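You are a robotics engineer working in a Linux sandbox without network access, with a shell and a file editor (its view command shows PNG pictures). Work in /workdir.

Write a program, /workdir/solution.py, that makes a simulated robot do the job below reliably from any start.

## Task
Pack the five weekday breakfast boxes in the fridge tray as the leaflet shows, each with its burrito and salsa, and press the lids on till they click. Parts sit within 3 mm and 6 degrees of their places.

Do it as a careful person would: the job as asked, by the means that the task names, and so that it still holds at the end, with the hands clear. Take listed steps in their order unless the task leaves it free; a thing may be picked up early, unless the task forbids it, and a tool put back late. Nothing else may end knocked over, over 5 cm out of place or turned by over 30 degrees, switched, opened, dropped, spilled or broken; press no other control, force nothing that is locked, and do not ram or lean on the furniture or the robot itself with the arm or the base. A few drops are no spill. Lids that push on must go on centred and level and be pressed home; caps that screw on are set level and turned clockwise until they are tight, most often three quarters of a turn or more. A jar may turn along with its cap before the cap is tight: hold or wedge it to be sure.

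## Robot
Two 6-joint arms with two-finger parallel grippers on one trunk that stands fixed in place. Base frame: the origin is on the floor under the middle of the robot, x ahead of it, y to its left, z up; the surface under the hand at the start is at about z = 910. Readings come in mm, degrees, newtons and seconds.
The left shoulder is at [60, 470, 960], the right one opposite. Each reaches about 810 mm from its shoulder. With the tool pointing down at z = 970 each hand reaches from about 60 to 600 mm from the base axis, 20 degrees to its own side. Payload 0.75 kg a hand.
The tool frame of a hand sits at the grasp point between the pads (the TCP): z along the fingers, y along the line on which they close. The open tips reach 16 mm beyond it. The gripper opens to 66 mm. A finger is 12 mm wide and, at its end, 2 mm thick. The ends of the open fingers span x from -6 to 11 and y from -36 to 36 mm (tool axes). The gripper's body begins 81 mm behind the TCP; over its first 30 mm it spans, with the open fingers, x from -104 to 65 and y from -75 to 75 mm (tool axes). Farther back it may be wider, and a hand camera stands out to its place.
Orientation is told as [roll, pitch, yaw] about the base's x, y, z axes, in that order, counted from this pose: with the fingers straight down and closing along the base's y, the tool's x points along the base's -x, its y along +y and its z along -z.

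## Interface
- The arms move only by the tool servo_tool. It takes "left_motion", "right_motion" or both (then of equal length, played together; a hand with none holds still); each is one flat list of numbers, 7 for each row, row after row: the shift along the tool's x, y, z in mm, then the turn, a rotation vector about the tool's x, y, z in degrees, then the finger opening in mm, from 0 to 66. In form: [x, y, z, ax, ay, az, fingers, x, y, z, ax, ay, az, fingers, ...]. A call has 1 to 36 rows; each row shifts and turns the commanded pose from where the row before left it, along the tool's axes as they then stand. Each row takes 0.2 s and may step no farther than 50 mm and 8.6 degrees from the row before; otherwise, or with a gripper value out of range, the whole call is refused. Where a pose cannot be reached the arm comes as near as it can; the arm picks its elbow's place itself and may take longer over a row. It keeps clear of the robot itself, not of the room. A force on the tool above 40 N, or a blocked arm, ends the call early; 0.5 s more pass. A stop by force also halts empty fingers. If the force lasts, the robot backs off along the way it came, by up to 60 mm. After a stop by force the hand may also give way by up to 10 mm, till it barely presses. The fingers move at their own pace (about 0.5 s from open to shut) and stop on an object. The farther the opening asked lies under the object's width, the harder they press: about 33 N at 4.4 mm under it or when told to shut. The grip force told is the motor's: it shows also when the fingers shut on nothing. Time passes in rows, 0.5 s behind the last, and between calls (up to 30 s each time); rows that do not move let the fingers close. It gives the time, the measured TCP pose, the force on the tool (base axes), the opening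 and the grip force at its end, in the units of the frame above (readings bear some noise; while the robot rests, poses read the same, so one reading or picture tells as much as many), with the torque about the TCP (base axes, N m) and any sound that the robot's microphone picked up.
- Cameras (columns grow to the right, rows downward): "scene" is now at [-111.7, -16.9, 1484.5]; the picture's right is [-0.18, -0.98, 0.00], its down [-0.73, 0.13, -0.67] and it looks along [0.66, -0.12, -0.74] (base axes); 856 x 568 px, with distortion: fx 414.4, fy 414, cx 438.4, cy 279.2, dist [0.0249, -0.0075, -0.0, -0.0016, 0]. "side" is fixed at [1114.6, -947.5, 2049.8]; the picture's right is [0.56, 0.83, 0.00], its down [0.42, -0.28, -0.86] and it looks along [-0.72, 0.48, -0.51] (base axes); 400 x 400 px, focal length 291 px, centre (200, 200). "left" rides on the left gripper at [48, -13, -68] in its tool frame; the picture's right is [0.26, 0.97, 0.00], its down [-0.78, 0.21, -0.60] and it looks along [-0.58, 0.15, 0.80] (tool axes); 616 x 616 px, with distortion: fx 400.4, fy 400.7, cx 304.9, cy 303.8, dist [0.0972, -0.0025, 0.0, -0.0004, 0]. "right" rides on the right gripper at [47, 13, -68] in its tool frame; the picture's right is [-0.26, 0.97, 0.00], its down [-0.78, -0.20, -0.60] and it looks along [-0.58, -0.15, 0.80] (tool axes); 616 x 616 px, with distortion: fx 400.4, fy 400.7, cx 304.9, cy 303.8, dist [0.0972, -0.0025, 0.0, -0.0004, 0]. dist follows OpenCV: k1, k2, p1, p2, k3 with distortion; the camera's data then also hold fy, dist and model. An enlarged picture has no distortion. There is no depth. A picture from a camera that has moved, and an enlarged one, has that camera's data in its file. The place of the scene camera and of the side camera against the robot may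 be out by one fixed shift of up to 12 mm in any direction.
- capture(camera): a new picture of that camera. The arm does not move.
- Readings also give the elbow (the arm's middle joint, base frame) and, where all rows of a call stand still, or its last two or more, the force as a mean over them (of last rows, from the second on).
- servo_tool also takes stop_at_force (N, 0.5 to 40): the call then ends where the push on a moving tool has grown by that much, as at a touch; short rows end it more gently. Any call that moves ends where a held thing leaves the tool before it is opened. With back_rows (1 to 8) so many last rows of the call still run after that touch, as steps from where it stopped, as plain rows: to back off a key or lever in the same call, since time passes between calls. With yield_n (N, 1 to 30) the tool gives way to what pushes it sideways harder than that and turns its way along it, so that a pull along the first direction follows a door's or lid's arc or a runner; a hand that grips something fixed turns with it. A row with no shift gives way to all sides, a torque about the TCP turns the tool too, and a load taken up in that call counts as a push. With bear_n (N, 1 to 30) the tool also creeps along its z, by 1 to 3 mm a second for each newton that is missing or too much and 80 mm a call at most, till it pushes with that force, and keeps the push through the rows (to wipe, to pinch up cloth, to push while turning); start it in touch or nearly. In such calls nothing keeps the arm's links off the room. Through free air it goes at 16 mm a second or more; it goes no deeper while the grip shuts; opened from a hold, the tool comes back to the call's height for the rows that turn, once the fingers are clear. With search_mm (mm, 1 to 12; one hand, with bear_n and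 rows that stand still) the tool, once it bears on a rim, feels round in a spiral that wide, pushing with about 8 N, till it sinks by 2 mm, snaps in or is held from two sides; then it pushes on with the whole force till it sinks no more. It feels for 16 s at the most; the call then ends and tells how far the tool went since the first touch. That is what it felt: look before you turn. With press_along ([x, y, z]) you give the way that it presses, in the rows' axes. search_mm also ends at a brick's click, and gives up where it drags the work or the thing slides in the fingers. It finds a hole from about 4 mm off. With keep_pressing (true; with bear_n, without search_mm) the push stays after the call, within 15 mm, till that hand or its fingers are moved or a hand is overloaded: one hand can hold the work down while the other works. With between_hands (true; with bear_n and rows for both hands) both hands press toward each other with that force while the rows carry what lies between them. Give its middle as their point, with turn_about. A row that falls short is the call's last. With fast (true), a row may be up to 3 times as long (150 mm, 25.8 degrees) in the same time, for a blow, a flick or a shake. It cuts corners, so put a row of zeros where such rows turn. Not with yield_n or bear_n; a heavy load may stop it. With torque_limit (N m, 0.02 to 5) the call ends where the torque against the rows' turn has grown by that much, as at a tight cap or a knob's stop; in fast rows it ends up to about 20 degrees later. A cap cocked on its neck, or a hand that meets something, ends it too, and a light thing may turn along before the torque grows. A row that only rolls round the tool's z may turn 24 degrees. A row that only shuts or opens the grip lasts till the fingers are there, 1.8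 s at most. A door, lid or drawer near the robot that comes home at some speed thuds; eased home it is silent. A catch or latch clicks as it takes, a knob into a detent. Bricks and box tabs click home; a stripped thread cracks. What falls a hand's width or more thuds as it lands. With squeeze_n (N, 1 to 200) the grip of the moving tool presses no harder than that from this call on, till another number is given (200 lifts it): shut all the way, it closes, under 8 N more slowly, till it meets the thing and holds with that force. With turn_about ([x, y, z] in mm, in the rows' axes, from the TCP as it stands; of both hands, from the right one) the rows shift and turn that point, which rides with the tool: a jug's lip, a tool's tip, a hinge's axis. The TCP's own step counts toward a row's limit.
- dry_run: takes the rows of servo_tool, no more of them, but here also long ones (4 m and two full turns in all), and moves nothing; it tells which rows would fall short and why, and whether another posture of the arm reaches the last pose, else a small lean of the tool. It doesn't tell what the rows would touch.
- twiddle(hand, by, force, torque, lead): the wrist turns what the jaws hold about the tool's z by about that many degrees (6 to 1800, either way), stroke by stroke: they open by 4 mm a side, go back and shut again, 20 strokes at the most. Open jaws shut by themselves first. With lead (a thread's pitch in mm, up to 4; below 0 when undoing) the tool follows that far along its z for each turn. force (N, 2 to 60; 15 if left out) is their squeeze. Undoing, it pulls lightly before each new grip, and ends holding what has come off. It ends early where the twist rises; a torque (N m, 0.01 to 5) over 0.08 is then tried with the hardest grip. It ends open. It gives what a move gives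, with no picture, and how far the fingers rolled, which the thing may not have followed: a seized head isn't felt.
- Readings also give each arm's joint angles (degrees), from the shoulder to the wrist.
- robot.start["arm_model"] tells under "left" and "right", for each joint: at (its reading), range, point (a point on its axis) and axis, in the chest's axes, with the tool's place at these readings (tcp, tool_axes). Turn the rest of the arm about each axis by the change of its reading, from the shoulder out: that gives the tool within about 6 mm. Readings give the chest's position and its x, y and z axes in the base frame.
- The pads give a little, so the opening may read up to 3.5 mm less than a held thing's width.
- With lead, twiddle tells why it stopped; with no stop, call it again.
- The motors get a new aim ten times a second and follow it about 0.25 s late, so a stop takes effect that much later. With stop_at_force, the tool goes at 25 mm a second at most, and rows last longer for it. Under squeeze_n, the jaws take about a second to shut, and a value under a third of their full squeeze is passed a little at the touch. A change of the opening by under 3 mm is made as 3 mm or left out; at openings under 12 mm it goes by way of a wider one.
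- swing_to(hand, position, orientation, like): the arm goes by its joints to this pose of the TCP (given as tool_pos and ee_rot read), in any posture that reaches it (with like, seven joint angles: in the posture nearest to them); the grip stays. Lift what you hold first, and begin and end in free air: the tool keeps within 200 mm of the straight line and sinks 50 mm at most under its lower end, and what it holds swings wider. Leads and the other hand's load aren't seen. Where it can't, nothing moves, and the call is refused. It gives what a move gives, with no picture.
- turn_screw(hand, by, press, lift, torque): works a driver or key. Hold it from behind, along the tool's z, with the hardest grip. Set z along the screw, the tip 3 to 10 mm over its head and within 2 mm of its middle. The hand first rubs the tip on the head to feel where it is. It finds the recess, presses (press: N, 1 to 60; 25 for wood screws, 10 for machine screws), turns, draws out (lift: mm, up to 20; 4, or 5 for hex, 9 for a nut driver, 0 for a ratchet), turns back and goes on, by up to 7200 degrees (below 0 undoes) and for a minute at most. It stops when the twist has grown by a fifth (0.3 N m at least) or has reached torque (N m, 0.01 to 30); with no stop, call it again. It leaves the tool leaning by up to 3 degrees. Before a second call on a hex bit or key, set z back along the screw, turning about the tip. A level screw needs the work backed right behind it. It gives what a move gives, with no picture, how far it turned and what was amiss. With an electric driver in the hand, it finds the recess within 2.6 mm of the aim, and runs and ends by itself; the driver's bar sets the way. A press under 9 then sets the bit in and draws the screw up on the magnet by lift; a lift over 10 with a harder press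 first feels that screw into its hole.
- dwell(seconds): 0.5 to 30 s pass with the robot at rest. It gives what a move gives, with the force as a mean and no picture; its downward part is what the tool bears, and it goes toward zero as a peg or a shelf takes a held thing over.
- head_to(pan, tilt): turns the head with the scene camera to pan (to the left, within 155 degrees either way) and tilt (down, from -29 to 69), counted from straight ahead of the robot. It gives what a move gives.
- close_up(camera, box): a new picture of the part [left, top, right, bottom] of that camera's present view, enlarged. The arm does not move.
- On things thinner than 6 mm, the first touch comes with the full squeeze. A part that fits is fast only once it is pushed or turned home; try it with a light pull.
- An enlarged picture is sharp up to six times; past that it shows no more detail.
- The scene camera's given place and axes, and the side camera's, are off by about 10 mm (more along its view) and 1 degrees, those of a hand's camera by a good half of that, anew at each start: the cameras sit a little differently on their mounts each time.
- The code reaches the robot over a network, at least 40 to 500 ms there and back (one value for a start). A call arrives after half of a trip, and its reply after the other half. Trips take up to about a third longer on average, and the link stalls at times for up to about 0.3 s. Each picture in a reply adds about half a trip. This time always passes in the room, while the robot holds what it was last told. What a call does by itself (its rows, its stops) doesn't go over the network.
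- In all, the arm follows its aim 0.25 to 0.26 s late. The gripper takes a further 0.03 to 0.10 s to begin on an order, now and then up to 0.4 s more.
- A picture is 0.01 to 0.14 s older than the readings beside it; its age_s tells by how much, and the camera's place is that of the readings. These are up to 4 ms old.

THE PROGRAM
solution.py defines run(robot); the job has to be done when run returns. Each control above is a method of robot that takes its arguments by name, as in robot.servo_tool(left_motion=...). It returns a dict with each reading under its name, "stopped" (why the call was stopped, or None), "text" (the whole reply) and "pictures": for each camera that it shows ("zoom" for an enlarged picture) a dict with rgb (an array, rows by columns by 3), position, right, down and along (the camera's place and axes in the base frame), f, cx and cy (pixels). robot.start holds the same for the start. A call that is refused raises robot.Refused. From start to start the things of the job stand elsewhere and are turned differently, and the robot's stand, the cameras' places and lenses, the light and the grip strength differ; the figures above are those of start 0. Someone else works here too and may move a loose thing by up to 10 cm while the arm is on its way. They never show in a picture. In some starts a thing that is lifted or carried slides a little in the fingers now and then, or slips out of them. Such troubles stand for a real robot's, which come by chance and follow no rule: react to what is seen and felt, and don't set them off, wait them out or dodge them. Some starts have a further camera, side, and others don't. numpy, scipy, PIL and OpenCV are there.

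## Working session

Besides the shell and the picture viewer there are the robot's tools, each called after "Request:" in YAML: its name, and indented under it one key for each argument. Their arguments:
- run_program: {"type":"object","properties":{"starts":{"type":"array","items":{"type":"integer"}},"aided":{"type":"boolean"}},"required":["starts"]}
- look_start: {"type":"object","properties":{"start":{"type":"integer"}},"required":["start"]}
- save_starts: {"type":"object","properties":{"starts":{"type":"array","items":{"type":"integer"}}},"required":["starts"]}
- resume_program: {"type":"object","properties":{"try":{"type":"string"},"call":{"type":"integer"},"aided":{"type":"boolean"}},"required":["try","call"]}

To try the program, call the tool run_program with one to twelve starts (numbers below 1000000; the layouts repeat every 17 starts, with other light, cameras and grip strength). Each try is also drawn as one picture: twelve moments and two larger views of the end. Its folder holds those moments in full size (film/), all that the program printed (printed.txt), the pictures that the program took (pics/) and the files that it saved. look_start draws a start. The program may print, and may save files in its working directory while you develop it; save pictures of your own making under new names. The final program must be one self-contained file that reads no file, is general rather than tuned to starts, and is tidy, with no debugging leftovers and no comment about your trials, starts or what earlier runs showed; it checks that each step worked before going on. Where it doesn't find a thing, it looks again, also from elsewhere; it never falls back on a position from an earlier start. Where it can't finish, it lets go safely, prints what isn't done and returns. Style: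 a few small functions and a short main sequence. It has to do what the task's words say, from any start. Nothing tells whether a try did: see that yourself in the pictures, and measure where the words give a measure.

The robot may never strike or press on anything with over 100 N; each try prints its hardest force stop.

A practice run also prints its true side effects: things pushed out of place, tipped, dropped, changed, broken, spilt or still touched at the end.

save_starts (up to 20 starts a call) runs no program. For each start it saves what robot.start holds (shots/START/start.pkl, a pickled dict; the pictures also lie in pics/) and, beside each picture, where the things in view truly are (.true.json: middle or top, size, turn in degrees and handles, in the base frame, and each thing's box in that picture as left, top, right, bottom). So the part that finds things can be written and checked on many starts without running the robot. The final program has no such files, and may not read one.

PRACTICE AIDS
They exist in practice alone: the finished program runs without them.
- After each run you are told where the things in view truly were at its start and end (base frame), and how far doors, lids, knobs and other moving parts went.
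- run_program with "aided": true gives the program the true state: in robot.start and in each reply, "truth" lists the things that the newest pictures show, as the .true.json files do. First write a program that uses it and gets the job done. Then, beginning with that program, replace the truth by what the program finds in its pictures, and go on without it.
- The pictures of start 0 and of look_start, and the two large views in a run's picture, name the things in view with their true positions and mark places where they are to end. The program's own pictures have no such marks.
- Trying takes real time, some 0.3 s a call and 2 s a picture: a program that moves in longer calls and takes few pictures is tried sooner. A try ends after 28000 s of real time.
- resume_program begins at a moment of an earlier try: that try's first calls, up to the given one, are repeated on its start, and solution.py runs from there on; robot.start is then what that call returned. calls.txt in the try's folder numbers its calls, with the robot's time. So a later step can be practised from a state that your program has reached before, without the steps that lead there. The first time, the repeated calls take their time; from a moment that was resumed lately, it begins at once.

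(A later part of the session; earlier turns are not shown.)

```bash
cd /workdir; cat p/d_world.py p/e_find.py
```

```text
# ---------------------------------------------------------------- what is known of arms and parts

MOUNT = {hand: pose([47.5, -12.6 * s, -67.9], Rotation.from_matrix(
    [[.2558 * s, -.776, -.5766], [.9667, .2053 * s, .1527 * s], [0, -.5965, .8026]]).as_matrix())
    for hand, s in SIDE.items()}
# An arm's errors, as standard deviations: of its joint readings, of its shoulder's place, of its
# camera's mount, and a passing error of its tool.
ARM_DOUBT = np.array([[1, .4, .5, 3, 2, 2], [4, 3, 1.5, .25, .25, .01], [4, 4, 4, .4, .4, .4],
                      [.5, .5, .5, .12, .12, .12]])
MODEL_DOUBT = np.array([.2, .2, .5, .25, .25, .1])


def resting(shift, yaw):
    """The doubt about a part that stands on something."""
    return np.array([shift, shift, .3, .2, .2, yaw])


class Part:
    def __init__(self, kind, hue, index):
        self.kind, self.hue, self.index = kind, hue, index
        self.base = None      # its pose when last set: in the room, or in the tool of the hand that holds it
        self.hand = None
        self.day = None       # the day whose place it fills

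    def __str__(self):
        return f'{self.hue} {self.kind}'


class World:
    """A Kalman filter over the errors of both arms and the poses of all parts."""

    def __init__(self):
        names = [('tray', 'grey')] + [(kind, hue) for kind, hues in LEAFLET.items() for hue in hues]
        self.parts = [Part(kind, hue, 48 + 6 * i + np.arange(6)) for i, (kind, hue) in enumerate(names)]
        self.tray = self.parts[0]
        self.arm = dict(zip(SIDE, np.arange(48).reshape(2, 4, 6)))
        self.x = np.zeros(48 + 6 * len(names))
        self.P = np.diag(np.r_[ARM_DOUBT.flat, ARM_DOUBT.flat, np.ones(6 * len(names))] ** 2)
        self.last_q = {hand: np.zeros(6) for hand in SIDE}
        self.leaflet = (-260, 260)

    def known(self):
        return [part for part in self.parts if part.base is not None]

    def standing(self):
        return [part for part in self.known() if part.hand is None]

    def put(self, part, T, doubt, hand=None):
        part.base, part.hand = T, hand
        self.x[part.index] = self.P[part.index] = self.P[:, part.index] = 0
        self.loosen(part, doubt)

    def loosen(self, part, doubt):
        """Allows for a move of the part: doubt is per axis, or a root of the covariance."""
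        root = np.diag(doubt) if np.ndim(doubt) == 1 else doubt
        self.P[np.ix_(part.index, part.index)] += root @ root.T

    def pose(self, part):
        return part.base @ twist(self.x[part.index])

    def errors(self, hand):
        offsets, foot, _, passing = self.x[self.arm[hand]]
        return offsets, pose(shoulder(hand)) @ twist(foot) @ pose(-shoulder(hand)), twist(passing)

    def tool(self, hand, q):
        """Where the tool truly is when the joints read q."""
        offsets, foot, passing = self.errors(hand)
        return foot @ forward(hand, q + offsets) @ passing

    def aim(self, hand, T):
        """What the joints read when the tool truly is at T."""
        offsets, foot, passing = self.errors(hand)
        return wrap(inverse(hand, inv(foot) @ T @ inv(passing)) - offsets)

    def wrist(self, hand, T):
        return wrist(hand, inv(self.errors(hand)[1]) @ T)

    def mount(self, hand):
        return MOUNT[hand] @ twist(self.x[self.arm[hand][2]])

    def camera(self, view):
        return self.tool(view.hand, view.q) @ self.mount(view.hand)

    def relative(self, view, part):
        """The pose of a part (None: the tool) in the camera's frame."""
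        if part is None:
            return inv(self.mount(view.hand))
        return inv(self.mount(view.hand) if part.hand else self.camera(view)) @ self.pose(part)

    def jacobian(self, view, part):
        back, J = inv(self.relative(view, part)), np.zeros((6, len(self.x)))
        for i in np.r_[self.arm[view.hand].flat, part.index if part else []].astype(int):
            self.x[i] += 1e-3
            D = back @ self.relative(view, part) * 1e3
            self.x[i] -= 1e-3
            J[:, i] = *D[:3, 3], *np.degrees([D[2, 1], D[0, 2], D[1, 0]])
        return J

    def arrive(self, view):
        """Lets the tool's passing error fade with the way that the arm has come."""
        passing = self.arm[view.hand][3]
        keep = np.exp(-norm(view.q - self.last_q[view.hand]) / 40)
        self.x[passing] *= keep
        self.P[passing] *= keep
        self.P[:, passing] *= keep
        self.P[passing, passing] += (1 - keep ** 2) * ARM_DOUBT[3] ** 2
        self.last_q[view.hand] = view.q

    def unhidden(self, view, part, edges, T):
        """Leaves out the edges that other parts hide."""
        points, keep = apply(T, edges[:, :3]), np.ones(len(edges), bool)
        for other in self.known():
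            if other in (part, self.tray) or other.hand not in (None, view.hand):
                continue
            back = inv(self.relative(view, other))
            eye, ends = back[:3, 3], apply(back, points)
            high = np.add(SIZE[other.kind], [1, 1, 0])
            bounds = (np.array([high * [-1, -1, 0], high])[:, None] - eye) / (ends - eye + 1e-9)
            enter, leave = bounds.min(0).max(1), bounds.max(0).min(1)
            keep &= (enter > leave) | (enter > 1) | (leave < 0)
        return edges[keep]

    def spread(self, view, part):
        """The covariance of the part's pose as this camera sees it."""
        J = self.jacobian(view, part)
        return J @ self.P @ J.T

    def fit(self, view, part):
        def model(T):
            if part is None:
                return finger_edges(view.opening)
            return self.unhidden(view, part, part_edges(part.kind, part.hue, inv(T)[:3, 3]), T)
        return Fit(view, model, self.relative(view, part), self.spread(view, part) + np.diag(MODEL_DOUBT ** 2))

    def absorb(self, view, part, fit):
        soften = inv(np.eye(6) + fit.information * MODEL_DOUBT ** 2)
        information, start = soften @ fit.information, self.x.copy()
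        for _ in range(2):
            J = self.jacobian(view, part)
            surprise = untwist(inv(self.relative(view, part)) @ fit.T) + J @ (self.x - start)
            gain = self.P @ J.T @ inv(np.eye(6) + information @ J @ self.P @ J.T)
            self.x = start + gain @ (information @ surprise + soften @ fit.pull)
        self.P = self.P - gain @ information @ J @ self.P
        self.P = (self.P + self.P.T) / 2


# ---------------------------------------------------------------- finding parts

HUE_RANGE = {'red': (-12, 13), 'orange': (14, 34), 'yellow': (37, 62), 'green': (105, 150), 'blue': (211, 232)}
# The coloured patch of each kind: half length, half width and the height at which to look for it.
PATCH = {'tray': (10.6, 29, 15), 'box': (83, 29, 18), 'burrito': (BAND, 21, 33), 'cup': (18, 18, 38),
         'lid': (86, 32, 14)}
CELL = 2.0
COUNTER = (255, 870)


def corners(kind):
    length, width, height = SIZE[kind]
    return np.array([(x, y, z) for x in (length, -length) for y in (width, -width) for z in (0, height)])


def colour_map(view, hue):
    angle, saturation, value = cv2.split(cv2.cvtColor(view.rgb, cv2.COLOR_RGB2HSV))
    if hue == 'clear':
        blueness = 8 * (view.rgb[..., 2] - view.rgb[..., 0]) / (view.rgb.mean(2) + 15)
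        return np.where(saturation < .35, blueness, np.median(blueness[saturation < .35]))
    low, high = HUE_RANGE[hue]
    return ((saturation - .33) / .12).clip(0, 1) * ((angle - low) % 360 < high - low) * (value > 20)


def patches(world, view, kind, hue, mask):
    """Where a patch of this kind and hue stands out in a plan view of the picture, best first."""
    length, width, height = PATCH[kind]
    camera, n = world.camera(view), 321
    axis = camera[:3, 2]
    centre = camera[:3, 3] + axis * (camera[2, 3] - TABLE - height) / max(-axis[2], .7)
    steps = (np.arange(n) - n // 2) * CELL
    grid = np.stack(np.broadcast_arrays(centre[0] + steps, centre[1] + steps[:, None], TABLE + height), -1)
    uv = view.project(apply(inv(camera), grid))
    seen = sample(mask, uv, cv2.INTER_NEAREST).astype(np.float32)
    plan = np.dstack([sample(colour_map(view, hue), uv) * seen, seen])
    if hue != 'clear' and plan[..., 0].sum() * CELL ** 2 < length * width:
        return []
    best, yaws = np.zeros((n, n), np.float32), np.zeros((n, n))
    for yaw in [0] if kind == 'cup' else range(0, 180, 5):
        M = cv2.getRotationMatrix2D((n // 2, n // 2), yaw, 1)
        turned = cv2.warpAffine(plan, M, (n, n))
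        sizes = [tuple(2 * round((half + rim) / CELL) + 1 for half in (length, width)) for rim in (-1, 3, 11)]
        inner, gap, outer = [cv2.boxFilter(turned, -1, size, normalize=False) for size in sizes]
        ring, share = outer - gap, inner[..., 1] / np.prod(sizes[0])
        score = (inner[..., 0] / (inner[..., 1] + 10) - ring[..., 0] / (ring[..., 1] + 10)) * share ** .5
        score = cv2.warpAffine(score * (share > .5), M, (n, n), flags=cv2.WARP_INVERSE_MAP | cv2.INTER_LINEAR)
        yaws[score > best], best = yaw, np.maximum(score, best)
    found, best = [], best * (grid[..., 0] > COUNTER[0])
    while best.max() > .3 and len(found) < 6:
        at = np.unravel_index(best.argmax(), best.shape)
        found.append(pose([*grid[at][:2], TABLE], turn(2, yaws[at])))
        local = abs(apply(inv(found[-1]), grid))
        best[(local[..., 0] < length + 15) & (local[..., 1] < width + 15)] = 0
    return found


def tray_guesses(world, view, mask):
    """Tray poses from pairs of day labels."""
    labels = [(day, T[:3, 3]) for day, hue in enumerate(LEAFLET['box'])
              for T in patches(world, view, 'tray', hue, mask)[:2]]
    for first, a in labels:
        for second, b in labels:
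            if second > first and abs(norm(a - b) / (second - first) / PITCH - 1) < .1:
                R = turn(2, np.degrees(np.arctan2(*(a - b)[1::-1])) - 90)
                yield pose((a + b) / 2 - R @ [np.mean(LABELS), (2 - (first + second) / 2) * PITCH, 0], R)


def foil(world, view, fit):
    """How much both ends of a supposed burrito look like crinkled foil."""
    x, y = np.meshgrid(np.arange(25, 44, 1.5), np.arange(-13, 14, 1.5))
    scores = []
    for s in (1, -1):
        uv = view.project(apply(fit.T, np.stack([s * x, y, 21 + np.sqrt(21 ** 2 - y * y)], -1)))
        if view.shows(uv.reshape(-1, 2)).mean() > .9:
            rgb = sample(view.rgb, uv)
            grey = rgb.min(2) > .6 * rgb.max(2)
            scores.append((abs(np.diff(np.log(rgb.mean(2) + 15), axis=1)) * grey[:, 1:]).mean())
    return min(scores, default=0)


def saturation(view, fit):
    """How strongly coloured the inside of a supposed lid is."""
    uv = view.project(apply(fit.T, hull_points('lid') * [.8, .6, 0] + [0, 0, 14]))
    rgb = sample(view.rgb, uv[None, view.shows(uv)])[0] + 5
    return np.median(1 - rgb.min(1) / rgb.max(1))


def merit(world, view, part, fit):
    """How well a fit shows this part; zero if it does not."""
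    if fit.match < .72 or fit.share < (.25 if part.kind == 'tray' else .55):
        return 0
    if part.kind == 'burrito':
        return fit.match + 5 * foil(world, view, fit)
    if part.kind == 'lid' and saturation(view, fit) > .3:
        return 0
    if part.kind in ('box', 'lid'):
        divider = fit.edges[:, 9:].min(1) > 0
        sides = [fit.good[(fit.edges[:, axis] == s) & ~divider] for axis in (6, 7) for s in (1, -1)]
        shown = [side.mean() for side in sides if len(side) >= 6]
        if len(shown) < 3 or min(shown) < .4 or (part.kind == 'box' and fit.good[divider].sum() < 7):
            return 0
    return fit.good.sum()


def adopt(world, view, part, guesses):
    """Takes the best of some guessed poses as the part's, if the picture bears it out."""
    best = (0, None, None)
    for T in guesses:
        world.put(part, T, resting(4, 4))
        fit = world.fit(view, part)
        best = max(best, (merit(world, view, part, fit), T, fit), key=lambda entry: entry[0])
    part.base = None
    if best[0]:
        world.put(part, best[1], resting(100, 30))
        world.absorb(view, part, best[2])
    return best[0] > 0


def discover(world, view):
    """Looks in the unexplained part of a picture for the parts whose place is unknown."""
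    for kind, hue in dict.fromkeys((part.kind, part.hue) for part in world.parts if part.base is None):
        mask = view.free.copy()
        for other in world.known():
            if other.hand in (None, view.hand) and (other is not world.tray or kind == 'lid'):
                view.hide(mask, apply(world.relative(view, other), corners(other.kind)), 0)
        if kind == 'tray':
            adopt(world, view, world.tray, tray_guesses(world, view, mask))
            continue
        for T in patches(world, view, kind, hue, mask):
            missing = [p for p in world.parts if (p.kind, p.hue) == (kind, hue) and p.base is None]
            turns = {'box': (0, 180), 'burrito': (0, 90)}.get(kind, (0,))
            if missing:
                adopt(world, view, missing[0], [T @ pose([0, 0, 0], turn(2, a)) for a in turns])


def track(world, view, part):
    """Updates a known part from a picture; if it is plainly not there, its place becomes unknown."""
    uv = view.project(apply(world.relative(view, part), corners(part.kind)))
    if part.hand not in (None, view.hand) or (uv.max(0) < 0).any() or (uv.min(0) > 616).any():
        return None
    fit = world.fit(view, part)
    if fit.seen < 20:
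        return None
    if fit.match < .8 and part is not world.tray and part.hand is None:
        before = world.P.copy()
        world.loosen(part, resting(6, 4))
        moved = world.fit(view, part)
        if moved.match > max(.75, fit.match + .15) and moved.share > .4:
            fit = moved
        else:
            world.P = before
    if fit.match > .6:
        world.absorb(view, part, fit)
    elif fit.match < .4 and fit.share > .6 and part is not world.tray and part.hand is None:
        part.base = None
    return fit


def observe(world, view):
    """Updates the world from one picture, and gives the fits of the parts that it shows."""
    world.arrive(view)
    if np.trace(world.spread(view, None)[:3, :3]) > .3:
        fit = world.fit(view, None)
        if fit.match > .85:
            world.absorb(view, None, fit)
    view.hide_fingers(world.relative(view, None))
    fits = {part: track(world, view, part) for part in world.known()}
    discover(world, view)
    return {part: fit for part, fit in fits.items() if fit and fit.match > .6}
```

```bash
cd /workdir; cat p/f_plan.py p/g_move.py
```

```text
# ---------------------------------------------------------------- planning grasps

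TIP = np.array([2.5, 0, 16.2])            # the middle between the fingertips, in the tool's frame
REACH = 602.5                             # from the shoulder to the wrist, just short of a straight arm
LOWEST, HIGHEST = np.array([-170, -98, 10, -168, 14, -172]), np.array([170, 64, 165, 168, 121, 172])
OPEN = 66.0
WIDTH = {'box': 57, 'burrito': 41, 'cup': 42.5, 'lid': 57.5}   # between the fingers
SYMMETRY = {'box': [0], 'burrito': [0, 180], 'cup': range(0, 360, 10), 'lid': [0, 180]}
BODY = np.array([(x, y, z) for x in (-35, 35) for y in range(-75, 76, 25) for z in (-81, -110)]
                + [(x, y, z) for x, z in ((65, -62), (65, -85), (45, -55), (-65, -100), (-83, -97), (-101, -94),
                                          (-110, -117)) for y in (-24, 0, 24)]
                + [(x, y, z) for x in (-38, 38) for y in (-35, 35) for z in (-150, -200, -240)], float)


@cache
def hand_points(opening):
    """Points on the hand, and the clearance that each should keep."""
    fingers = [(x, s * (opening / 2 + y), TIP[2] - d) for d in (0, 3, 6, 9, 12, 16, 20, 25, 32, 42, 56, 75)
               for x in (-2.3 - .36 * d, 7.4 + .2 * d) for y in (.1 * d, 2.3 + .43 * min(d, 50)) for s in (1, -1)]
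    points = np.vstack([fingers, BODY])
    return points, np.minimum(.05 * (TIP[2] - points[:, 2]), 5)


def distance(kind, points):
    """How far points in a part's frame lie outside the part."""
    length, width, height = SIZE[kind]
    x, y, z = np.moveaxis(points, -1, 0)
    side = np.hypot(x, y) - width if kind == 'cup' else np.maximum(abs(x) - length, abs(y) - width)
    if kind != 'box':
        return np.maximum(side, z - height)
    wall = np.maximum(abs(side + 1 + .09 * (height - z).clip(0)) - 1, z - height)
    divider = np.maximum(np.maximum(abs(x - DIVIDER) - 1.5, z - 28), side)
    return np.minimum(np.minimum(wall, divider), np.maximum(side, z - 3))


def leaflet_span(world):
    """Between which y of the tray's frame the leaflet can stand, given the parts beside it."""
    right, left = -260, 260
    for part in world.standing():
        points = apply(inv(world.pose(world.tray)) @ world.pose(part), hull_points(part.kind))
        for y in points[points[:, 0] > 115, 1]:
            right, left = (right, min(left, y - 8)) if y > 0 else (max(right, y + 8), left)
    return right, left


def room_distance(world, points):
    """How far points keep from the counter, the wall, and the leaflet that leans behind the tray."""
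    tray = pose([545, 0, TABLE]) if world.tray.base is None else world.pose(world.tray)
    x, y, z = np.moveaxis(apply(inv(tray), points), -1, 0)
    leaflet = np.maximum(np.maximum((108 + .3 * z - x) * .95, z - 320),
                         np.maximum(y - world.leaflet[1], world.leaflet[0] - y))
    return np.minimum(np.minimum(leaflet, z), COUNTER[1] - points[..., 0])


def clearance(world, points, skip=()):
    """The distance of each point from the nearest thing in the room."""
    least = room_distance(world, points)
    for part in world.standing():
        T = world.pose(part)
        near = (points[..., 2] < T[2, 3] + 70) & (abs(points[..., :2] - T[:2, 3]).max(-1) < max(SIZE[part.kind]) + 50)
        if part not in skip and near.any():
            least[near] = np.minimum(least[near], distance(part.kind, apply(inv(T), points[near])))
    return least


def hull_points(kind):
    """Points round the underside of a part."""
    length, width, _ = SIZE[kind]
    return np.array([(x, y, 0) for x in np.linspace(-length, length, 9) for y in (-width, 0, width)])


class Grasp:
    """A way to hold a part: T is the tool's pose in the part's frame."""

    def __init__(self, hand, x, y, lowest, yaw, tilt, width, cost):
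        R = attitude(yaw, tilt)
        self.T = pose([x, y, lowest + 4.85 * abs(R[2, 0])] - R @ TIP, R)
        self.hand, self.width = hand, width
        self.opening = min(width + (18 if width < 10 else 14), OPEN)
        self.cost = cost + (8 - tilt / 10 if tilt < 0 else (abs(tilt - 30) / 20) ** 2)


@cache
def grasps(kind):
    tilts = (-28, -15, 0, 10, 20, 28, 35, 41, 46, 51, 55)
    spots = {'box': [(x, 0, 18, yaw, WIDTH[kind], (x / 60) ** 2) for x in range(-60, 61, 15) for yaw in (0, 180)]
             + [(x, y * np.sign(yaw), 20, yaw, 3, 5) for x in (-81, DIVIDER, 81) for y in (0, 10) for yaw in (90, -90)],
             'burrito': [(x, 0, 25, 0, WIDTH[kind], (x / 12) ** 2) for x in (-22, -15, -8, 0, 8)],
             'cup': [(0, 0, 31.5, 0, WIDTH[kind], 0)],
             'lid': [(x, 0, 13, skew, WIDTH[kind], (x / 50) ** 2 + abs(skew))
                     for x in range(-60, 61, 15) for skew in (0, -4, 4)]}[kind]
    options = [Grasp(hand, x, y, z, yaw, tilt, width, cost)
               for hand in SIDE for x, y, z, yaw, width, cost in spots for tilt in tilts]
    return [grasp for grasp in options if distance(kind, apply(grasp.T, hand_points(grasp.opening)[0])).min() > .9]


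def strain(world, hand, tools):
    """What it costs an arm to bring its tool to these poses; infinite if it can't."""
    q = world.aim(hand, tools)
    w = world.wrist(hand, tools)
    spare = REACH - norm(w, axis=-1)
    play = np.minimum(q - LOWEST, HIGHEST - q).min(-1)
    able = (spare > 0) & (play > 0) & (norm(w[..., :2], axis=-1) > 190)
    return np.where(able, 5 * np.exp(-abs(spare) / 12) + 2 * np.exp(-abs(play) / 3), np.inf)


class Spot:
    """A place for a part, with the cost of each grasp there. picking: the fingers open wide there."""

    def __init__(self, world, part, T, options, picking, cost=0):
        self.world, self.part, self.T, self.options, self.picking = world, part, T, options, picking
        self.variants = T @ pose([0, 0, 0], turn(2, np.array(SYMMETRY[part.kind])))
        self.tools = self.variants[:, None] @ np.array([grasp.T for grasp in options])
        self.costs, self.checked = np.full(self.tools.shape[:2], float(cost)), False
        for hand in SIDE:
            own = np.array([grasp.hand == hand for grasp in options])
            self.costs[:, own] += strain(world, hand, self.tools[:, own])

    def check(self):
        """Adds the cost of coming near other things."""
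        openings = np.array([grasp.opening if self.picking else grasp.width + 3 for grasp in self.options])
        for opening in set(openings):
            which = np.isfinite(self.costs) & (openings == opening)
            points, margin = hand_points(opening)
            slack = (clearance(self.world, apply(self.tools[which], points), [self.part]) - margin).min(1)
            self.costs[which] += np.where(slack > -1, 2 * np.exp(-slack.clip(-1) / 2), np.inf)
        self.checked = True
        return self

    def tool(self, index):
        return self.tools[self.costs[:, index].argmin(), index]


def is_free(world, part, T, room=10):
    points = apply(T, hull_points(part.kind) + [0, 0, room + 1])
    others = [world.tray] if T[2, 3] > TABLE + 1 else []
    inside = points[:, 0].min() > COUNTER[0] + 8 and abs(points[:, 1]).max() < 530
    flat = [distance(other.kind, apply(inv(world.pose(other)), points) * [1, 1, 0]).min()
            for other in world.standing() if other is not part and other not in others]
    return inside and min(flat + [room_distance(world, points).min()]) > room


def stages(world, part):
    """Free places where a part can be set down for a new grasp: on the counter, a box also on the tray."""
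    step = {'box': 30, 'burrito': 30, 'cup': 360, 'lid': 15}[part.kind]
    yaws = range(0, 360 if part.kind == 'box' else 180, step)
    side = np.sign(world.pose(part)[1, 3]) if part.hand is None else SIDE[part.hand]
    places = [(x, y) for x in (310, 350, 385) for y in range(-120, 121, 40)]
    places += [(x, side * y) for x in (360, 440, 520, 600) for y in (280, 360, 440)]
    poses = [pose([x, y, TABLE], turn(2, yaw)) for x, y in places for yaw in yaws]
    if part.kind == 'box':
        poses += [world.pose(world.tray) @ pose([x, y, 15], turn(2, s * yaw))
                  for yaw, rows in ((90, (-40, -10)), (60, (-10,)), (120, (-10,))) for s in (1, -1)
                  for x in rows for y in np.arange(-3, 4) * PITCH / 2 if yaw == 90 or y % PITCH == 0]
    return [T for T in poses if is_free(world, part, T)]


def plan(world, part, goal, legs=3):
    """The cheapest way to the goal in up to so many carries: its cost, first grasp and first two spots."""
    options = grasps(part.kind)
    fees = np.array([grasp.cost for grasp in options]) + 10
    start = Spot(world, part, world.pose(part), options, True).check()
    end = Spot(world, part, goal, options, False).check()
    held, final = start.costs.min(0) + fees, end.costs.min(0)
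    if np.isinf(held.min() + final.min()):
        return np.inf, None, None, None
    direct = held + final
    if direct.min() < 22 or legs == 1:
        return direct.min(), options[direct.argmin()], start, end
    spots = [Spot(world, part, T, options, True) for T in stages(world, part)]
    while True:
        table = np.array([spot.costs.min(0) for spot in spots] + [final + np.inf])
        best, reached, trail = (direct.min(), [direct.argmin()], []), held, []
        for _ in range(legs - 1):
            came_by = (reached + table).argmin(1)
            onward = (reached + table).min(1)[:, None] + table + fees
            trail.append((onward.argmin(0), came_by))
            reached = onward.min(0)
            if (reached + final).min() < best[0]:
                best = ((reached + final).min(), [(reached + final).argmin()], [])
                for left_from, grasp_before in reversed(trail):
                    best[2].insert(0, spots[left_from[best[1][0]]])
                    best[1].insert(0, grasp_before[left_from[best[1][0]]])
        unchecked = [spot for spot in best[2] if not spot.checked]
        if not unchecked:
            return best[0], options[best[1][0]], start, (best[2] + [end])[0]
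        for spot in unchecked:
            spot.check()


def goal_pose(world, kind, day):
    """Where a part of this kind belongs on this day: a box in its pocket, the rest in or on that box."""
    if kind == 'box':
        return world.pose(world.tray) @ pose([8.6, (2 - day) * PITCH, 3])
    box, = [part for part in world.parts if part.kind == 'box' and part.day == day]
    return world.pose(box) @ pose({'burrito': [24.5, 0, 2.5], 'cup': [-55.5, 0, 2.5], 'lid': [0, 0, 24]}[kind])


# ---------------------------------------------------------------- moving an arm

GIVE = np.array([.2, .15, .09, .3, .3, .3])          # how far each joint yields, in degrees per N m
FRICTION = np.array([.15, .17, .12, .2, .17, .22])    # how far each trails its command, unloaded
SAFE = TABLE + 72                                    # nothing on the counter stands as high as this


def torques(hand, q, push):
    """The joints' load from the arm's weight, and from pushing on something with the tool."""
    T, axes, points = chain(hand, q)
    elbow, centre, z = points[2], points[3], T[:3, 2]
    masses = [(.8, .3 * points[1] + .7 * elbow, 2), (.73, .35 * elbow + .65 * centre, 3), (.12, centre + 50 * z, 5),
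              (.85, centre + 115 * z - 12 * T[:3, 0], 6)]
    loads = [(at, [0, 0, -9.81 * mass], count) for mass, at, count in masses] + [(T[:3, 3], -np.asarray(push), 6)]
    return sum((axes * np.cross(at - points, force)).sum(1) * (np.arange(6) < count) for at, force, count in loads) / 1e3


def eased(count):
    return (1 - np.cos(np.pi * np.arange(1, count + 1) / count)) / 2


def between(A, B, share):
    R = cv2.Rodrigues(np.radians(untwist(inv(A) @ B)[3:]) * share)[0]
    return pose(A[:3, 3] + share * (B[:3, 3] - A[:3, 3]), A[:3, :3] @ R)


def fewest_moves(J, miss, exact):
    """Joint changes that undo a miss; each joint that moves brings an error of its own, so few do."""
    best = (np.inf,)
    for use in product((0, 1), (1,), *[(0, 1)] * 4):
        A = J * use
        step = np.linalg.solve(A.T @ A + np.eye(6) / 2, exact * use / 2 - A.T @ miss)
        cost = norm(miss + J @ step) ** 2 + np.dot(use, [1.2, 0, 1.2, .4, .3, .2]) + norm(step - exact) ** 2 / 2
        if sum(use) > 1 and cost < best[0]:
            best = (cost, step * [1, 0, 1, 1, 1, 1])
    return best[1]


class Trouble(Exception):
    """A step did not go as planned."""


class Arm:
    """Drives one arm by true tool poses, making up for its sag and for the friction in its joints."""

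    def __init__(self, robot, world, hand):
        self.robot, self.world, self.hand = robot, world, hand
        self.reply, self.q = robot.start, joints(robot.start, hand)
        self.sent = None                  # the commanded pose; None while it is not known
        self.opening = OPEN
        self.trim = np.zeros((2, 6))      # the lag that the model misses, for each sense and joint

    def call(self, name, **arguments):
        self.reply = getattr(self.robot, name)(**arguments)
        self.q = joints(self.reply, self.hand)
        return self.reply

    def read(self, name):
        return self.reply[f'{self.hand}_{name}']

    def pose(self):
        return self.world.tool(self.hand, self.q)

    def load(self):
        return next((part for part in self.world.known() if part.hand == self.hand), None)

    def command(self, q, sense=0, push=(0, 0, 0)):
        """The angles to ask for to bring the joints to q, moving in these senses (0: staying put)."""
        load = torques(self.hand, q, push)
        trim = (self.trim[0] * (1 - sense) + self.trim[1] * (1 + sense)) / 2
        return q - GIVE * load + sense * (FRICTION + .075 * abs(load)) + trim

    def swing(self, q):
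        """Commands these joint angles outright, which makes the commanded pose known."""
        T = forward(self.hand, q)
        self.call('swing_to', hand=self.hand, position=T[:3, 3].tolist(), like=np.insert(q, 2, 0).tolist(),
                  orientation=Rotation.from_matrix(T[:3, :3] @ DOWN).as_euler('xyz', degrees=True).tolist())
        self.sent = T

    def send(self, commands, **options):
        """Commands these joint angles one after the other (None: the same again)."""
        if self.sent is None:
            self.swing(self.command(self.q))
        rows = []
        for q in commands:
            T = self.sent if q is None else forward(self.hand, q)
            step = untwist(inv(self.sent) @ T)
            count = int(max(norm(step[:3]) / 48, norm(step[3:]) / 8.3)) + 1
            way = [self.sent] + [between(self.sent, T, k / count) for k in range(1, count + 1)]
            rows += [[*untwist(inv(A) @ B), self.opening] for A, B in zip(way, way[1:])]
            self.sent = T
        for chunk in np.array_split(rows, (len(rows) + 35) // 36):
            if self.call('servo_tool', **{self.hand + '_motion': chunk.ravel().tolist()}, **options)['stopped']:
                self.sent = None
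                raise Trouble(self.reply['stopped'])

    def follow(self, path, learn=.2, push=(0, 0, 0)):
        """Moves through joint readings and ends with the joints at ease; learns how they trail."""
        commands, last, sense = [], self.q.copy(), np.zeros(6, int)
        for q in path:
            moving = abs(q - last) > .02
            sense[moving], last[moving] = np.sign(q - last)[moving], q[moving]
            commands.append(self.command(q, sense, push))
        self.send(commands + [commands[-1]] * 2 + [self.command(path[-1], 0, push)])
        self.trim[(sense + 1) // 2, range(6)] += learn * abs(sense) * (path[-1] - self.q).clip(-.4, .4)

    def probes(self):
        """The points, in the tool's frame, whose places matter most."""
        part = self.load()
        if part is None:
            return TIP + np.array([(0, 0, 0), (0, 35, 0), (0, -35, 0), (0, 0, 0)])
        length = SIZE[part.kind][0]
        return apply(self.world.pose(part), np.array([(length, 0, 0), (-length, 0, 0), (0, 30, 0), (0, -30, 0)]))

    def misses(self, q, T):
        """How far the probes lie, at joint readings q, from their places at T."""
        return apply(self.world.tool(self.hand, q), self.probes()) - apply(T, self.probes())

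    def levelled(self, T, height=0):
        """The joint readings once the shoulder alone has brought the tool to this height over T."""
        q, radius = self.q.copy(), norm((apply(T, self.probes()).mean(0) - shoulder(self.hand))[:2])
        for _ in range(4):
            q[1] += np.degrees((self.misses(q, T)[:, 2].mean() - height) / radius)
        return q

    def hover(self, T, height):
        """The pose to which the shoulder alone lifts the tool from T."""
        radius = norm((T[:3, 3] - shoulder(self.hand))[:2])
        return self.world.tool(self.hand, self.world.aim(self.hand, T) - [0, np.degrees(height / radius), 0, 0, 0, 0])

    def settle(self, T, tolerance=.8):
        """Sets the other joints so that the shoulder alone can lower the tool to T; gives the error left."""
        for attempt in range(8):
            q = self.levelled(T)
            miss = self.misses(q, T)
            error = norm(miss * [1, 1, .5], axis=1).max()
            if error < tolerance + .1 * attempt or attempt == 7:
                return error
            J = np.array([(self.misses(q + e, T) - miss).ravel() for e in np.eye(6)]).T
            self.follow([self.q + fewest_moves(J, miss.ravel(), self.world.aim(self.hand, T) - q)], .6)

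    def stroke(self, T, height=0, tolerance=np.inf):
        """Moves the shoulder alone to a height over T; gives the error in height that is left."""
        for attempt in range(5):
            way = self.levelled(T, height) - self.q
            self.follow(self.q + eased(int(abs(way[1]) / .7) + 1)[:, None] * way, .5 * (tolerance < np.inf))
            error = self.misses(self.q, T)[:, 2].mean() - height
            if abs(error) < tolerance + .3 * attempt:
                break
        return error

    def within_reach(self, T):
        """The pose, drawn level toward the shoulder if it lies too far."""
        w = self.world.wrist(self.hand, T)
        room = np.sqrt(max((REACH + .5) ** 2 - w[2] ** 2, 0))
        return pose([*(w[:2] * min(room / norm(w[:2]) - 1, 0)), 0]) @ T

    def straight(self, A, B, step):
        count = int(max(norm(B[:3, 3] - A[:3, 3]), 4 * norm(untwist(inv(A) @ B)[3:])) / step * 1.5) + 1
        return [self.within_reach(between(A, B, share)) for share in eased(count)]

    def points(self):
        """Points on the hand and on what it holds, in the tool's frame."""
        part, points = self.load(), hand_points(OPEN)[0]
        return np.vstack([points, apply(self.world.pose(part), hull_points(part.kind))]) if part else points

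    def above(self, T):
        """The pose, lifted until the hand and its load pass over everything."""
        return self.within_reach(raised(T, max(SAFE - apply(T, self.points())[:, 2].min(), 0)))

    def arcs(self, A, B):
        """Ways from A to B round the shoulder, the plainest first."""
        ends = []
        for T in (A, B):
            w = wrist(self.hand, T)
            angles = Rotation.from_matrix(T[:3, :3] @ np.diag([1, -1, -1])).as_euler('ZXY', degrees=True)
            ends.append(np.r_[np.degrees(np.arctan2(w[1], w[0])), norm(w[:2]), w[2], angles])
        start, change = ends[0], ends[1] - ends[0]
        short = wrap(change[3])
        for draw, level in ((0, 0), (50, 0), (0, .7), (100, .5), (170, .8), (100, 1.3)):
            for change[3] in (short, short - 360 * np.sign(short)):
                share = eased(int(max(norm(A[:3, 3] - B[:3, 3]) / 28, abs(change[3]) / 5.5, draw / 10, 4)) + 1)
                azimuth, radius, z, yaw, roll, pitch = (start + share[:, None] * change).T
                bulge = np.sin(np.pi * share)
                R = attitude(yaw, -pitch * (1 - level * bulge), roll)
                w = turn(2, azimuth)[:, :, 0] * (radius - draw * bulge)[:, None] + z[:, None] * [0, 0, 1]
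                yield np.array([self.above(T) for T in pose(shoulder(self.hand) + w + HAND * R[:, :, 2], R)])

    def travel(self, T):
        """Goes up, over everything and down to T."""
        here = self.pose()
        A, B, points = self.above(here), self.above(T), self.points()
        needed = min(room_distance(self.world, apply(np.array([A, B]), points)).min() - 2, 12)
        for arc in self.arcs(A, B):
            q = self.world.aim(self.hand, np.array([A, *arc]))
            if ((q > LOWEST - 2.5) & (q < HIGHEST + 2.5)).all() and abs(np.diff(q, axis=0)).max() < 35 \
                    and room_distance(self.world, apply(arc, points)).min() > needed:
                break
        else:
            q = np.linspace(*self.world.aim(self.hand, np.array([A, B])), 30)
            arc = [self.above(self.world.tool(self.hand, angles)) for angles in q]
        way = self.straight(here, A, 22) + list(arc) + self.straight(B, T, 22)
        self.trim *= .7
        self.follow(self.world.aim(self.hand, np.array(way)))

    def fingers(self, opening, **options):
        self.opening = opening
        self.send([None] * 2, **options)

    def look(self):
        return observe(self.world, View(self.robot.capture(camera=self.hand), self.reply, self.hand))
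```

```bash
cd /workdir; cat p/h_job.py; cat exp/dev.py exp/e7.py exp/base.py build.sh
```

```text
# ---------------------------------------------------------------- looking round

# Where each camera goes to look down on the counter: x, y on the hand's own side, z, yaw and tilt.
SURVEY = [(480, 70, 1190, -20, 40), (330, 40, 1200, -35, 30), (320, 280, 1250, -10, 30), (500, 330, 1270, 10, 38),
          (640, 380, 1260, 15, 49), (520, 520, 1270, 30, 38), (330, 500, 1250, 35, 28), (650, 480, 1190, -25, 54),
          (450, 430, 1220, -60, 30), (530, 240, 1240, -50, 40), (360, 150, 1200, -80, 28), (300, 380, 1200, -50, 25)]


def vantage(hand, x, y, z, yaw, tilt):
    """The tool's pose that puts its camera at x, y, z."""
    R = attitude(yaw, tilt)
    return pose([x, y, z] - R @ MOUNT[hand][:3, 3], R)


def look_from(arm, x, y, z, yaw, tilt):
    s = SIDE[arm.hand]
    arm.opening = OPEN
    arm.travel(vantage(arm.hand, x, s * y, z, s * yaw, tilt))
    return arm.look()


def park(arm):
    """Takes the hand to its own side, out of the other's way."""
    s = SIDE[arm.hand]
    if s * arm.pose()[1, 3] < 380 or arm.pose()[2, 3] < 1100:
        arm.travel(vantage(arm.hand, 380, s * 440, 1230, -np.sign(arm.q[5]) * s * 30, 25))


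def take_turn(arms, hand):
    for other in arms.values():
        if other.hand != hand:
            park(other)
    return arms[hand]


def inspect(arm, T, height=230):
    """Looks down on a place from about this height, with as little a turn of the arm as will do."""
    world, hand = arm.world, arm.hand
    yaw, tilt, back = np.meshgrid(np.arange(-180, 180, 10), np.arange(15, 56, 5), np.arange(0, 161, 40))
    R = attitude(yaw.ravel(), tilt.ravel())
    toward = (shoulder(hand) - T[:3, 3]) * [1, 1, 0]
    eye = T[:3, 3] + [0, 0, height] + back.reshape(-1, 1) * toward / norm(toward)
    tools = pose(eye - R @ MOUNT[hand][:3, 3], R)
    seen = apply(inv(tools @ MOUNT[hand]), T[None, :3, 3])[:, 0]
    astray = norm(seen[:, :2] / seen[:, 2:] - [0, .2], axis=1)
    cost = strain(world, hand, tools) + 12 * astray + back.ravel() / 30
    cost += abs(world.aim(hand, tools) - arm.q).max(1) / 25
    cost[room_distance(world, apply(tools, arm.points())).min(1) < 12] = np.inf
    arm.travel(tools[cost.argmin()])
    return arm.look()


def survey(arms, wanted):
    """Looks round with both hands until the wanted parts are found; False if some stay missing."""
    for views in (SURVEY[:7], SURVEY[7:]):
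        for hand in SIDE:
            for view in views:
                if all(part.base is not None for part in wanted):
                    return True
                look_from(take_turn(arms, hand), *view)
    return all(part.base is not None for part in wanted)


# ---------------------------------------------------------------- picking and placing

HOVER = 45
SQUEEZE = {'box': 25, 'burrito': 6, 'cup': 12, 'lid': 15}


def offset(kind, A, B):
    """How far apart two poses of a part are: level distance, height, turn and tilt."""
    D = inv(B) @ A
    period = {'box': 360, 'cup': 1e-6}.get(kind, 180)
    return norm(D[:2, 3]), D[2, 3], abs(wrap(heading(D), period)), np.degrees(norm(D[:2, 2]))


def vagueness(arm, part):
    """The standard error of the part's place against this hand."""
    x, y, *_, yaw = np.diag(arm.world.spread(arm, part))
    return np.sqrt(x + y + yaw * (part.kind != 'cup') * np.radians(SIZE[part.kind][0]) ** 2)


def slipping(world, part, doubt):
    """The root of a covariance for a held part that may slide and turn about the fingertips."""
    back = inv(world.pose(part)) @ pose(TIP)
    R, arm = back[:3, :3], np.radians(np.cross(back[:3, 3], np.eye(3)).T)
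    return np.block([[R, arm @ R], [0 * R, R]]) * doubt


def approach(arm, part, grip):
    """Hovers over a part and measures it anew; someone may have moved it meanwhile."""
    world, expected = arm.world, arm.world.pose(part)
    arm.travel(arm.hover(expected @ grip, HOVER))
    world.loosen(part, resting(3, 2))
    arm.look()
    if part.base is not None and vagueness(arm, part) > 1.2:
        inspect(arm, world.pose(part), 200)
        if part.base is not None:
            arm.travel(arm.hover(expected @ grip, HOVER))
            arm.look()
    if part.base is None:
        inspect(arm, expected, 280)
        raise Trouble(f'the {part} has moved')
    shift, _, turned, _ = offset(part.kind, world.pose(part), expected)
    if shift > 6 or turned > 5:
        raise Trouble(f'the {part} has moved')
    return (pose(world.pose(part)[:3, 3] - expected[:3, 3]) @ expected if part.kind == 'cup' else world.pose(part)) @ grip


def holds(arm, grasp):
    return abs(arm.read('opening') - grasp.width + 1) < 6 if grasp.width > 10 else True


def pick(arm, part, grasp, tool):
    world = arm.world
    arm.opening = grasp.opening
    T = approach(arm, part, inv(world.pose(part)) @ tool)
    arm.settle(T)
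    if arm.stroke(T, 0, 1.2) > 4:
        raise Trouble(f'the fingers did not get down at the {part}')
    arm.fingers(0, squeeze_n=SQUEEZE[part.kind] if grasp.width > 10 else 200)
    if not holds(arm, grasp):
        raise Trouble(f'the fingers missed the {part}')
    world.put(part, inv(arm.pose()) @ world.pose(part), np.zeros(6), arm.hand)
    world.loosen(part, slipping(world, part, [.7, 1.5, .7, 1.5, 1.5, 1.5]))
    arm.stroke(T, HOVER)
    check_load(arm, part, grasp)


def check_load(arm, part, grasp):
    """Measures how the part sits in the fingers."""
    arm.world.loosen(part, slipping(arm.world, part, [1, .2, 1, .3, 2, .3]))
    if part not in arm.look() or not holds(arm, grasp):
        raise Trouble(f'the {part} has slipped')


def place(arm, part, grasp, target):
    """Sets the held part down; target() tells where, by the newest pictures."""
    world = arm.world

    def tool():
        held = world.pose(part)
        turns = target() @ pose([0, 0, 0], turn(2, np.arange(0, 360, {'box': 360, 'cup': 1}.get(part.kind, 180))))
        tools = turns @ inv(held)
        return tools[(tools[:, :3, :3] * aimed[:3, :3]).sum((1, 2)).argmax()]

    aimed = target.tool
    arm.travel(arm.hover(tool(), HOVER))
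    check_load(arm, part, grasp)
    arm.settle(tool())
    arm.stroke(tool(), 8)
    arm.look()
    T = tool()
    arm.settle(T, 1)
    left = arm.stroke(T, -1.5, 2)
    dlog('   placed',left,perr(arm,T))
    down = arm.pose() @ world.pose(part)
    arm.fingers(min(grasp.width + 5, OPEN) if part.kind in ('burrito','cup') else grasp.opening)
    world.put(part, pose([*down[:2, 3], target()[2, 3]], turn(2, heading(down))), resting(1.5, 1.5) + [0, 0, .7, .5, .5, 0])
    arm.stroke(T, HOVER)
    arm.opening = OPEN
    arm.stroke(T, 2 * HOVER)
    arm.look()


def carry(arms, part, day):
    """Takes a part to its place, by way of other places if no one grasp will do."""
    world = arms['left'].world
    for _ in range(4):
        goal = goal_pose(world, part.kind, day)
        _, grasp, start, spot = plan(world, part, goal)
        index, final = start.options.index(grasp), spot.T is goal
        target = (lambda: goal_pose(world, part.kind, day)) if final else (lambda: spot.T)
        target.tool = spot.tool(index)
        arm = take_turn(arms, grasp.hand)
        dlog('CARRY',part,DAYS[day],desc(grasp),'final' if final else spot.T[:3,3])
        pick(arm, part, grasp, start.tool(index))
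        place(arm, part, grasp, target)
        dlog('   result',np.array(offset(part.kind, world.pose(part), target())))
        if final:
            part.day = day
            return


def pack(arms, kind):
    world = arms['left'].world
    for _ in range(12):
        for day in range(4, -1, -1):
            if any(part.kind == kind and part.day == day for part in world.parts):
                continue
            parts = [p for p in world.standing() if (p.kind, p.hue, p.day) == (kind, LEAFLET[kind][day], None)]
            costs = [plan(world, part, goal_pose(world, kind, day))[0] for part in parts]
            if min(costs, default=np.inf) < np.inf:
                break
        else:
            return
        try:
            carry(arms, parts[np.argmin(costs)], day)
        except Trouble as trouble:
            dlog('TROUBLE',trouble)
            if any(arm.load() for arm in arms.values()): raise


import pickle as _pk, time as _tm
_LOG=open('log.txt','w'); _N=[0]; _T0=_tm.time()
def dlog(*a): print(*a,file=_LOG,flush=True)
np.set_printoptions(precision=1,suppress=True,linewidth=200)
def snapshot(w): return dict(x=w.x.copy(),P=w.P.astype(np.float32),parts=[(p.base,p.hand,p.day) for p in w.parts],last_q=dict(w.last_q),leaflet=w.leaflet)
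_call=Arm.call
def _dcall(self,name,**a):
    r=_call(self,name,**a); _N[0]+=1
    extra=[l for l in r['text'].split('\n') if l and not l.startswith(('t:','left','right','chest','head'))]
    if r.get('stopped') or (extra and name!='capture'): dlog('   !',_N[0],name,r.get('stopped'),extra)
    return r
Arm.call=_dcall
_look=Arm.look
def _dlook(self,*a,**k):
    t=_tm.process_time(); p=self.load(); before=p and self.world.pose(p); known=self.world.known(); f=_look(self,*a,**k); now=self.world.known()
    dlog('  look',_N[0],self.hand[0],'t=%.0f'%self.reply['t'],' '.join('%s%s:%.2f/%d'%(p.hue[0],p.kind[:3],x.match,x.seen) for p,x in f.items()),
         *(['held',untwist(inv(before)@self.world.pose(p)),'op',self.read('opening')] if p and p.hand else []),*['+'+str(q) for q in now if q not in known],*['LOST '+str(q) for q in known if q not in now]); return f
Arm.look=_dlook
_View=View
class View(_View):
    def __init__(self,shot,reply,hand):
        _View.__init__(self,shot,reply,hand); _N[0]+=1; p=self.lens
        pic=dict(p); pic['rgb']=cv2.imencode('.png',p['rgb'])[1]
        with open('looks.pkl','ab') as f: _pk.dump(dict(n=_N[0],hand=hand,pic=pic,reply=reply,truth=shot.get('truth'),world=snapshot(_W[0])),f)
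_W=[None]; _winit=World.__init__
def _dinit(self): _winit(self); _W[0]=self
World.__init__=_dinit
def perr(arm,T):
    A=arm.pose(); return np.r_[apply(A,TIP[None])[0]-apply(T,TIP[None])[0],untwist(inv(T)@A)[3:]]
_settle=Arm.settle
def _dsettle(self,T,*a,**k):
    n=_N[0]; r=_settle(self,T,*a,**k); dlog('   settle',_N[0],'%.1f'%r,'n',_N[0]-n,'d=%.0f'%norm(self.world.wrist(self.hand,T))); return r
Arm.settle=_dsettle
_stroke=Arm.stroke
def _dstroke(self,T,h=0,*a,**k):
    n=_N[0]; r=_stroke(self,T,h,*a,**k)
    if h<20: dlog('   stroke',_N[0],h,'%.1f'%r,'n',_N[0]-n,self.misses(self.levelled(T),T)[:2].ravel(),'F',self.read('ft_force'))
    return r
Arm.stroke=_dstroke
_fingers=Arm.fingers
def _dfingers(self,o,**k):
    n=self.reply['t']; r=_fingers(self,o,**k); dlog('   fingers',_N[0],o,'->',self.read('opening'),self.read('grip_force'),'%.1fs'%(self.reply['t']-n)); return r
Arm.fingers=_dfingers
def desc(g):
    t=np.degrees(np.arctan2(np.hypot(*g.T[:2,2]),-g.T[2,2]))*np.sign(g.T[2,0]+1e-9); tip=apply(g.T,TIP[None])[0]
    return f"{g.hand[0].upper()}{'p' if g.width<10 else ''}{tip[0]:.0f}/{t:.0f}"
def show(w):
    for p in w.parts: dlog(' ',p,'?' if p.base is None else '%.1f %.1f %.1f %.1f'%(*w.pose(p)[:3,3],heading(w.pose(p))),p.hand or '',p.day)
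def run(robot):
    world=World(); arms={h:Arm(robot,world,h) for h in SIDE}
    try:
        for arm in arms.values():
            T=vantage(arm.hand,380,SIDE[arm.hand]*440,1230,SIDE[arm.hand]*30,25); arm.swing(inverse(arm.hand,T)); arm.look()
        survey(arms,world.parts); world.leaflet=leaflet_span(world); show(world)
        for kind in ('box','burrito','cup'): pack(arms,kind)
        for arm in arms.values(): park(arm)
    except Trouble as e: print('stop',e)
    finally:
        show(world); _pk.dump(snapshot(world),open('world.pkl','wb')); print(round(_tm.time()-_T0))
import glob,pickle,time,sys,json
for f in sorted(glob.glob('/workdir/p/[a-y]_*.py')): exec(compile(open(f).read(),f,'exec'))
np.set_printoptions(precision=2,suppress=True,linewidth=200)
def save(name,im): cv2.imwrite('/workdir/v/'+name+'.png',np.ascontiguousarray(im[:,:,::-1]))
def tile(ims,n):
    h=max(i.shape[0] for i in ims); w=max(i.shape[1] for i in ims)
    ims=[cv2.copyMakeBorder(i,0,h-i.shape[0],0,w-i.shape[1],0) for i in ims]
    while len(ims)%n: ims.append(ims[0]*0)
    return np.vstack([np.hstack(ims[i:i+n]) for i in range(0,len(ims),n)])
def small(im,s): return cv2.resize(im,(s,s),interpolation=cv2.INTER_AREA)
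def dots(im,uv,col,r=1.3):
    for u in uv:
        if abs(u).max()<2000: cv2.circle(im,(int(round(u[0]*8)),int(round(u[1]*8))),int(r*8),col,-1,cv2.LINE_AA,3)
def drawfit(im,view,fit,r=1.3):
    if not hasattr(fit,'good'): return
    uv=view.project(apply(fit.T,fit.edges[:,:3])); dots(im,uv[fit.good],(0,255,255),r); dots(im,uv[~fit.good],(255,0,255),r)
def views007(st):
    L=pickle.load(open(f'/workdir/runs/007_start{st}/log.pkl','rb'))
    return [View({'pictures':{d['hand']:d['pic']}},d['r'],d['hand']) for d in L],L

def looks(run):
    out=[]
    with open(f'/workdir/runs/{run}/looks.pkl','rb') as f:
        while True:
            try: out.append(pickle.load(f))
            except EOFError: return out
def restore(s):
    W=World(); W.x=s['x'].copy(); W.P=s['P'].astype(float); W.last_q=dict(s['last_q']); W.leaflet=s['leaflet']
    for p,(b,h,d) in zip(W.parts,s['parts']): p.base,p.hand,p.day=b,h,d
    return W
def mkview(d):
    pic=dict(d['pic']); pic['rgb']=cv2.imdecode(pic['rgb'],1); return View({'pictures':{d['hand']:pic}},d['reply'],d['hand'])
#!/bin/bash
cd /workdir; cat p/[a-y]_*.py exp/dev.py "$@" > solution.py
```

```bash
cd /workdir; ls runs/016_start0 runs/016_start0/film; wc -l runs/016_start0/log.txt; cut -c1-230 runs/016_start0/log.txt | sed -n 150,260p
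```

```text
runs/016_start0:
calls.txt
film
film.png
log.txt
looks.pkl
pics
printed.txt
solution.py
world.pkl

runs/016_start0/film:
00_0s.png
01_37s.png
02_70s.png
03_94s.png
04_129s.png
05_175s.png
06_246s.png
07_307s.png
08_382s.png
09_478s.png
10_664s.png
11_781s.png
208 runs/016_start0/log.txt
  look 224 l t=646 gtra:1.00/31 obox:1.00/46 ybox:1.00/22 held [ 0.   0.1  0.1  0.  -0.1  0.1] op 57.0
   settle 225 0.7 n 1 d=577
   stroke 230 -1.5 5.6 n 5 [ 2.6 -0.5  2.4  2.7 -1.2 -2.4] F [-0.2, -2.3, 6.2]
   placed 5.641842569030615 [ 2.  -1.1  2.2 -0.3  1.8 -0.6]
   fingers 231 66.0 -> 66.0 0.0 1.5s
  look 234 l t=664 gtra:0.99/105 obox:1.00/86 ybox:1.00/84 gbox:0.82/49 rbur:0.86/36 gbur:0.92/25 rbur:0.98/42
   result [2.3 1.1 0.6 0.6]
CARRY red box MON L0/35 final
  look 237 l t=680 rbox:1.00/91
   settle 238 0.6 n 1 d=399
   stroke 240 0 -1.3 n 2 [ 0.9  0.5 -0.   0.9  0.9 -0. ] F [-1.4, 0.2, -1.4]
   fingers 241 0 -> 56.4 22.5 1.5s
  look 243 l t=693 rbox:1.00/61 held [ 0.1  1.1  0.2 -0.1  0.  -0.1] op 56.4
  look 246 l t=709 rbox:0.97/61 held [-0.2  0.1  0.   0.1  0.1 -0. ] op 56.4
   settle 247 0.6 n 1 d=542
   stroke 248 8 -3.3 n 1 [-0.4 -0.1 -0.1 -0.4 -0.5  0.1] F [-2.1, 3.0, -3.3]
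  look 249 l t=715 gtra:0.85/20 rbox:0.97/60 held [-0.   0.  -0.   0.1  0.1 -0. ] op 56.4
   settle 249 0.6 n 0 d=541
   stroke 254 -1.5 5.3 n 5 [ 2.8 -1.5  1.7  2.8 -1.1 -1.7] F [-8.9, 6.9, 7.2]
   placed 5.258183734271512 [ 2.6 -1.4  3.7 -0.2  1.4  0. ]
   fingers 255 66.0 -> 66.0 0.0 1.6s
  look 258 l t=732 gtra:0.80/113 rbox:1.00/116 obox:0.99/86 ybox:0.79/38
   result [2.9 2.2 0.  0.3]
CARRY red burrito FRI R0/28 final
  look 261 r t=744 rbur:0.91/58 gbur:0.92/36 rbur:0.97/29
   settle 261 0.5 n 0 d=541
   stroke 262 0 -0.4 n 1 [-0.2  0.3 -0.  -0.4  0.3  0.1] F [-0.3, -1.8, -1.2]
   fingers 263 0 -> 40.8 3.8 2.3s
  look 265 r t=754 rbur:0.79/38 gbur:1.00/29 rbur:1.00/23 rbur:0.92/38 held [ 0.3  0.3 -0.5 -0.2  0.1 -1.1] op 40.8
  look 267 r t=760 gtra:0.98/50 bbox:0.95/40 rbur:0.78/37 held [-0.1  0.1  0.1  0.3 -0.3 -0.3] op 40.8
   settle 267 0.8 n 0 d=513
   stroke 268 8 -0.4 n 1 [-0.5  0.9  0.3 -0.5  1.4 -0.3] F [0.8, 1.5, -2.3]
  look 269 r t=764 bbox:1.00/21 rbur:0.71/38 held [0.  0.1 0.1 0.2 0.  0.1] op 40.8
   settle 270 1.1 n 1 d=513
   stroke 273 -1.5 1.8 n 3 [-0.2  1.  -0.2 -0.2  0.9  0.2] F [-2.0, -1.0, -1.0]
   placed 1.7828112673978183 [-0.1  0.9  0.3  0.2 -0.3  0. ]
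   fingers 274 46 -> 42.9 0.1 1.6s
  look 277 r t=780  LOST green box LOST blue box LOST red burrito
  grey tray 550.7 -71.3 909.5 0.3  None
  red box 560.5 98.7 914.6 0.3  0
  orange box 560.5 14.0 915.2 0.8  1
  yellow box 561.0 -69.9 915.7 0.4  2
  green box ?  3
  blue box ?  4
  red burrito ?  None
  green burrito 365.2 76.3 909.8 -4.9  None
  red burrito 362.3 159.0 909.8 172.9  None
  green burrito 376.0 -129.1 910.1 -0.9  None
  red burrito 367.7 -70.0 909.8 0.6  None
  red cup 409.0 -343.6 910.0 -0.8  None
  red cup 334.3 -266.7 910.0 -0.1  None
  green cup 291.7 -384.9 910.0 0.1  None
  green cup 407.3 -266.8 909.9 -0.0  None
  red cup 371.7 -191.3 909.8 0.2  None
  clear lid 445.4 -481.9 909.9 90.3  None
  clear lid 659.3 -408.3 909.9 102.9  None
  clear lid 537.2 -461.2 909.8 87.7  None
  clear lid 781.3 -464.6 910.2 100.3  None
  clear lid 336.6 -566.6 910.0 72.5  None
```

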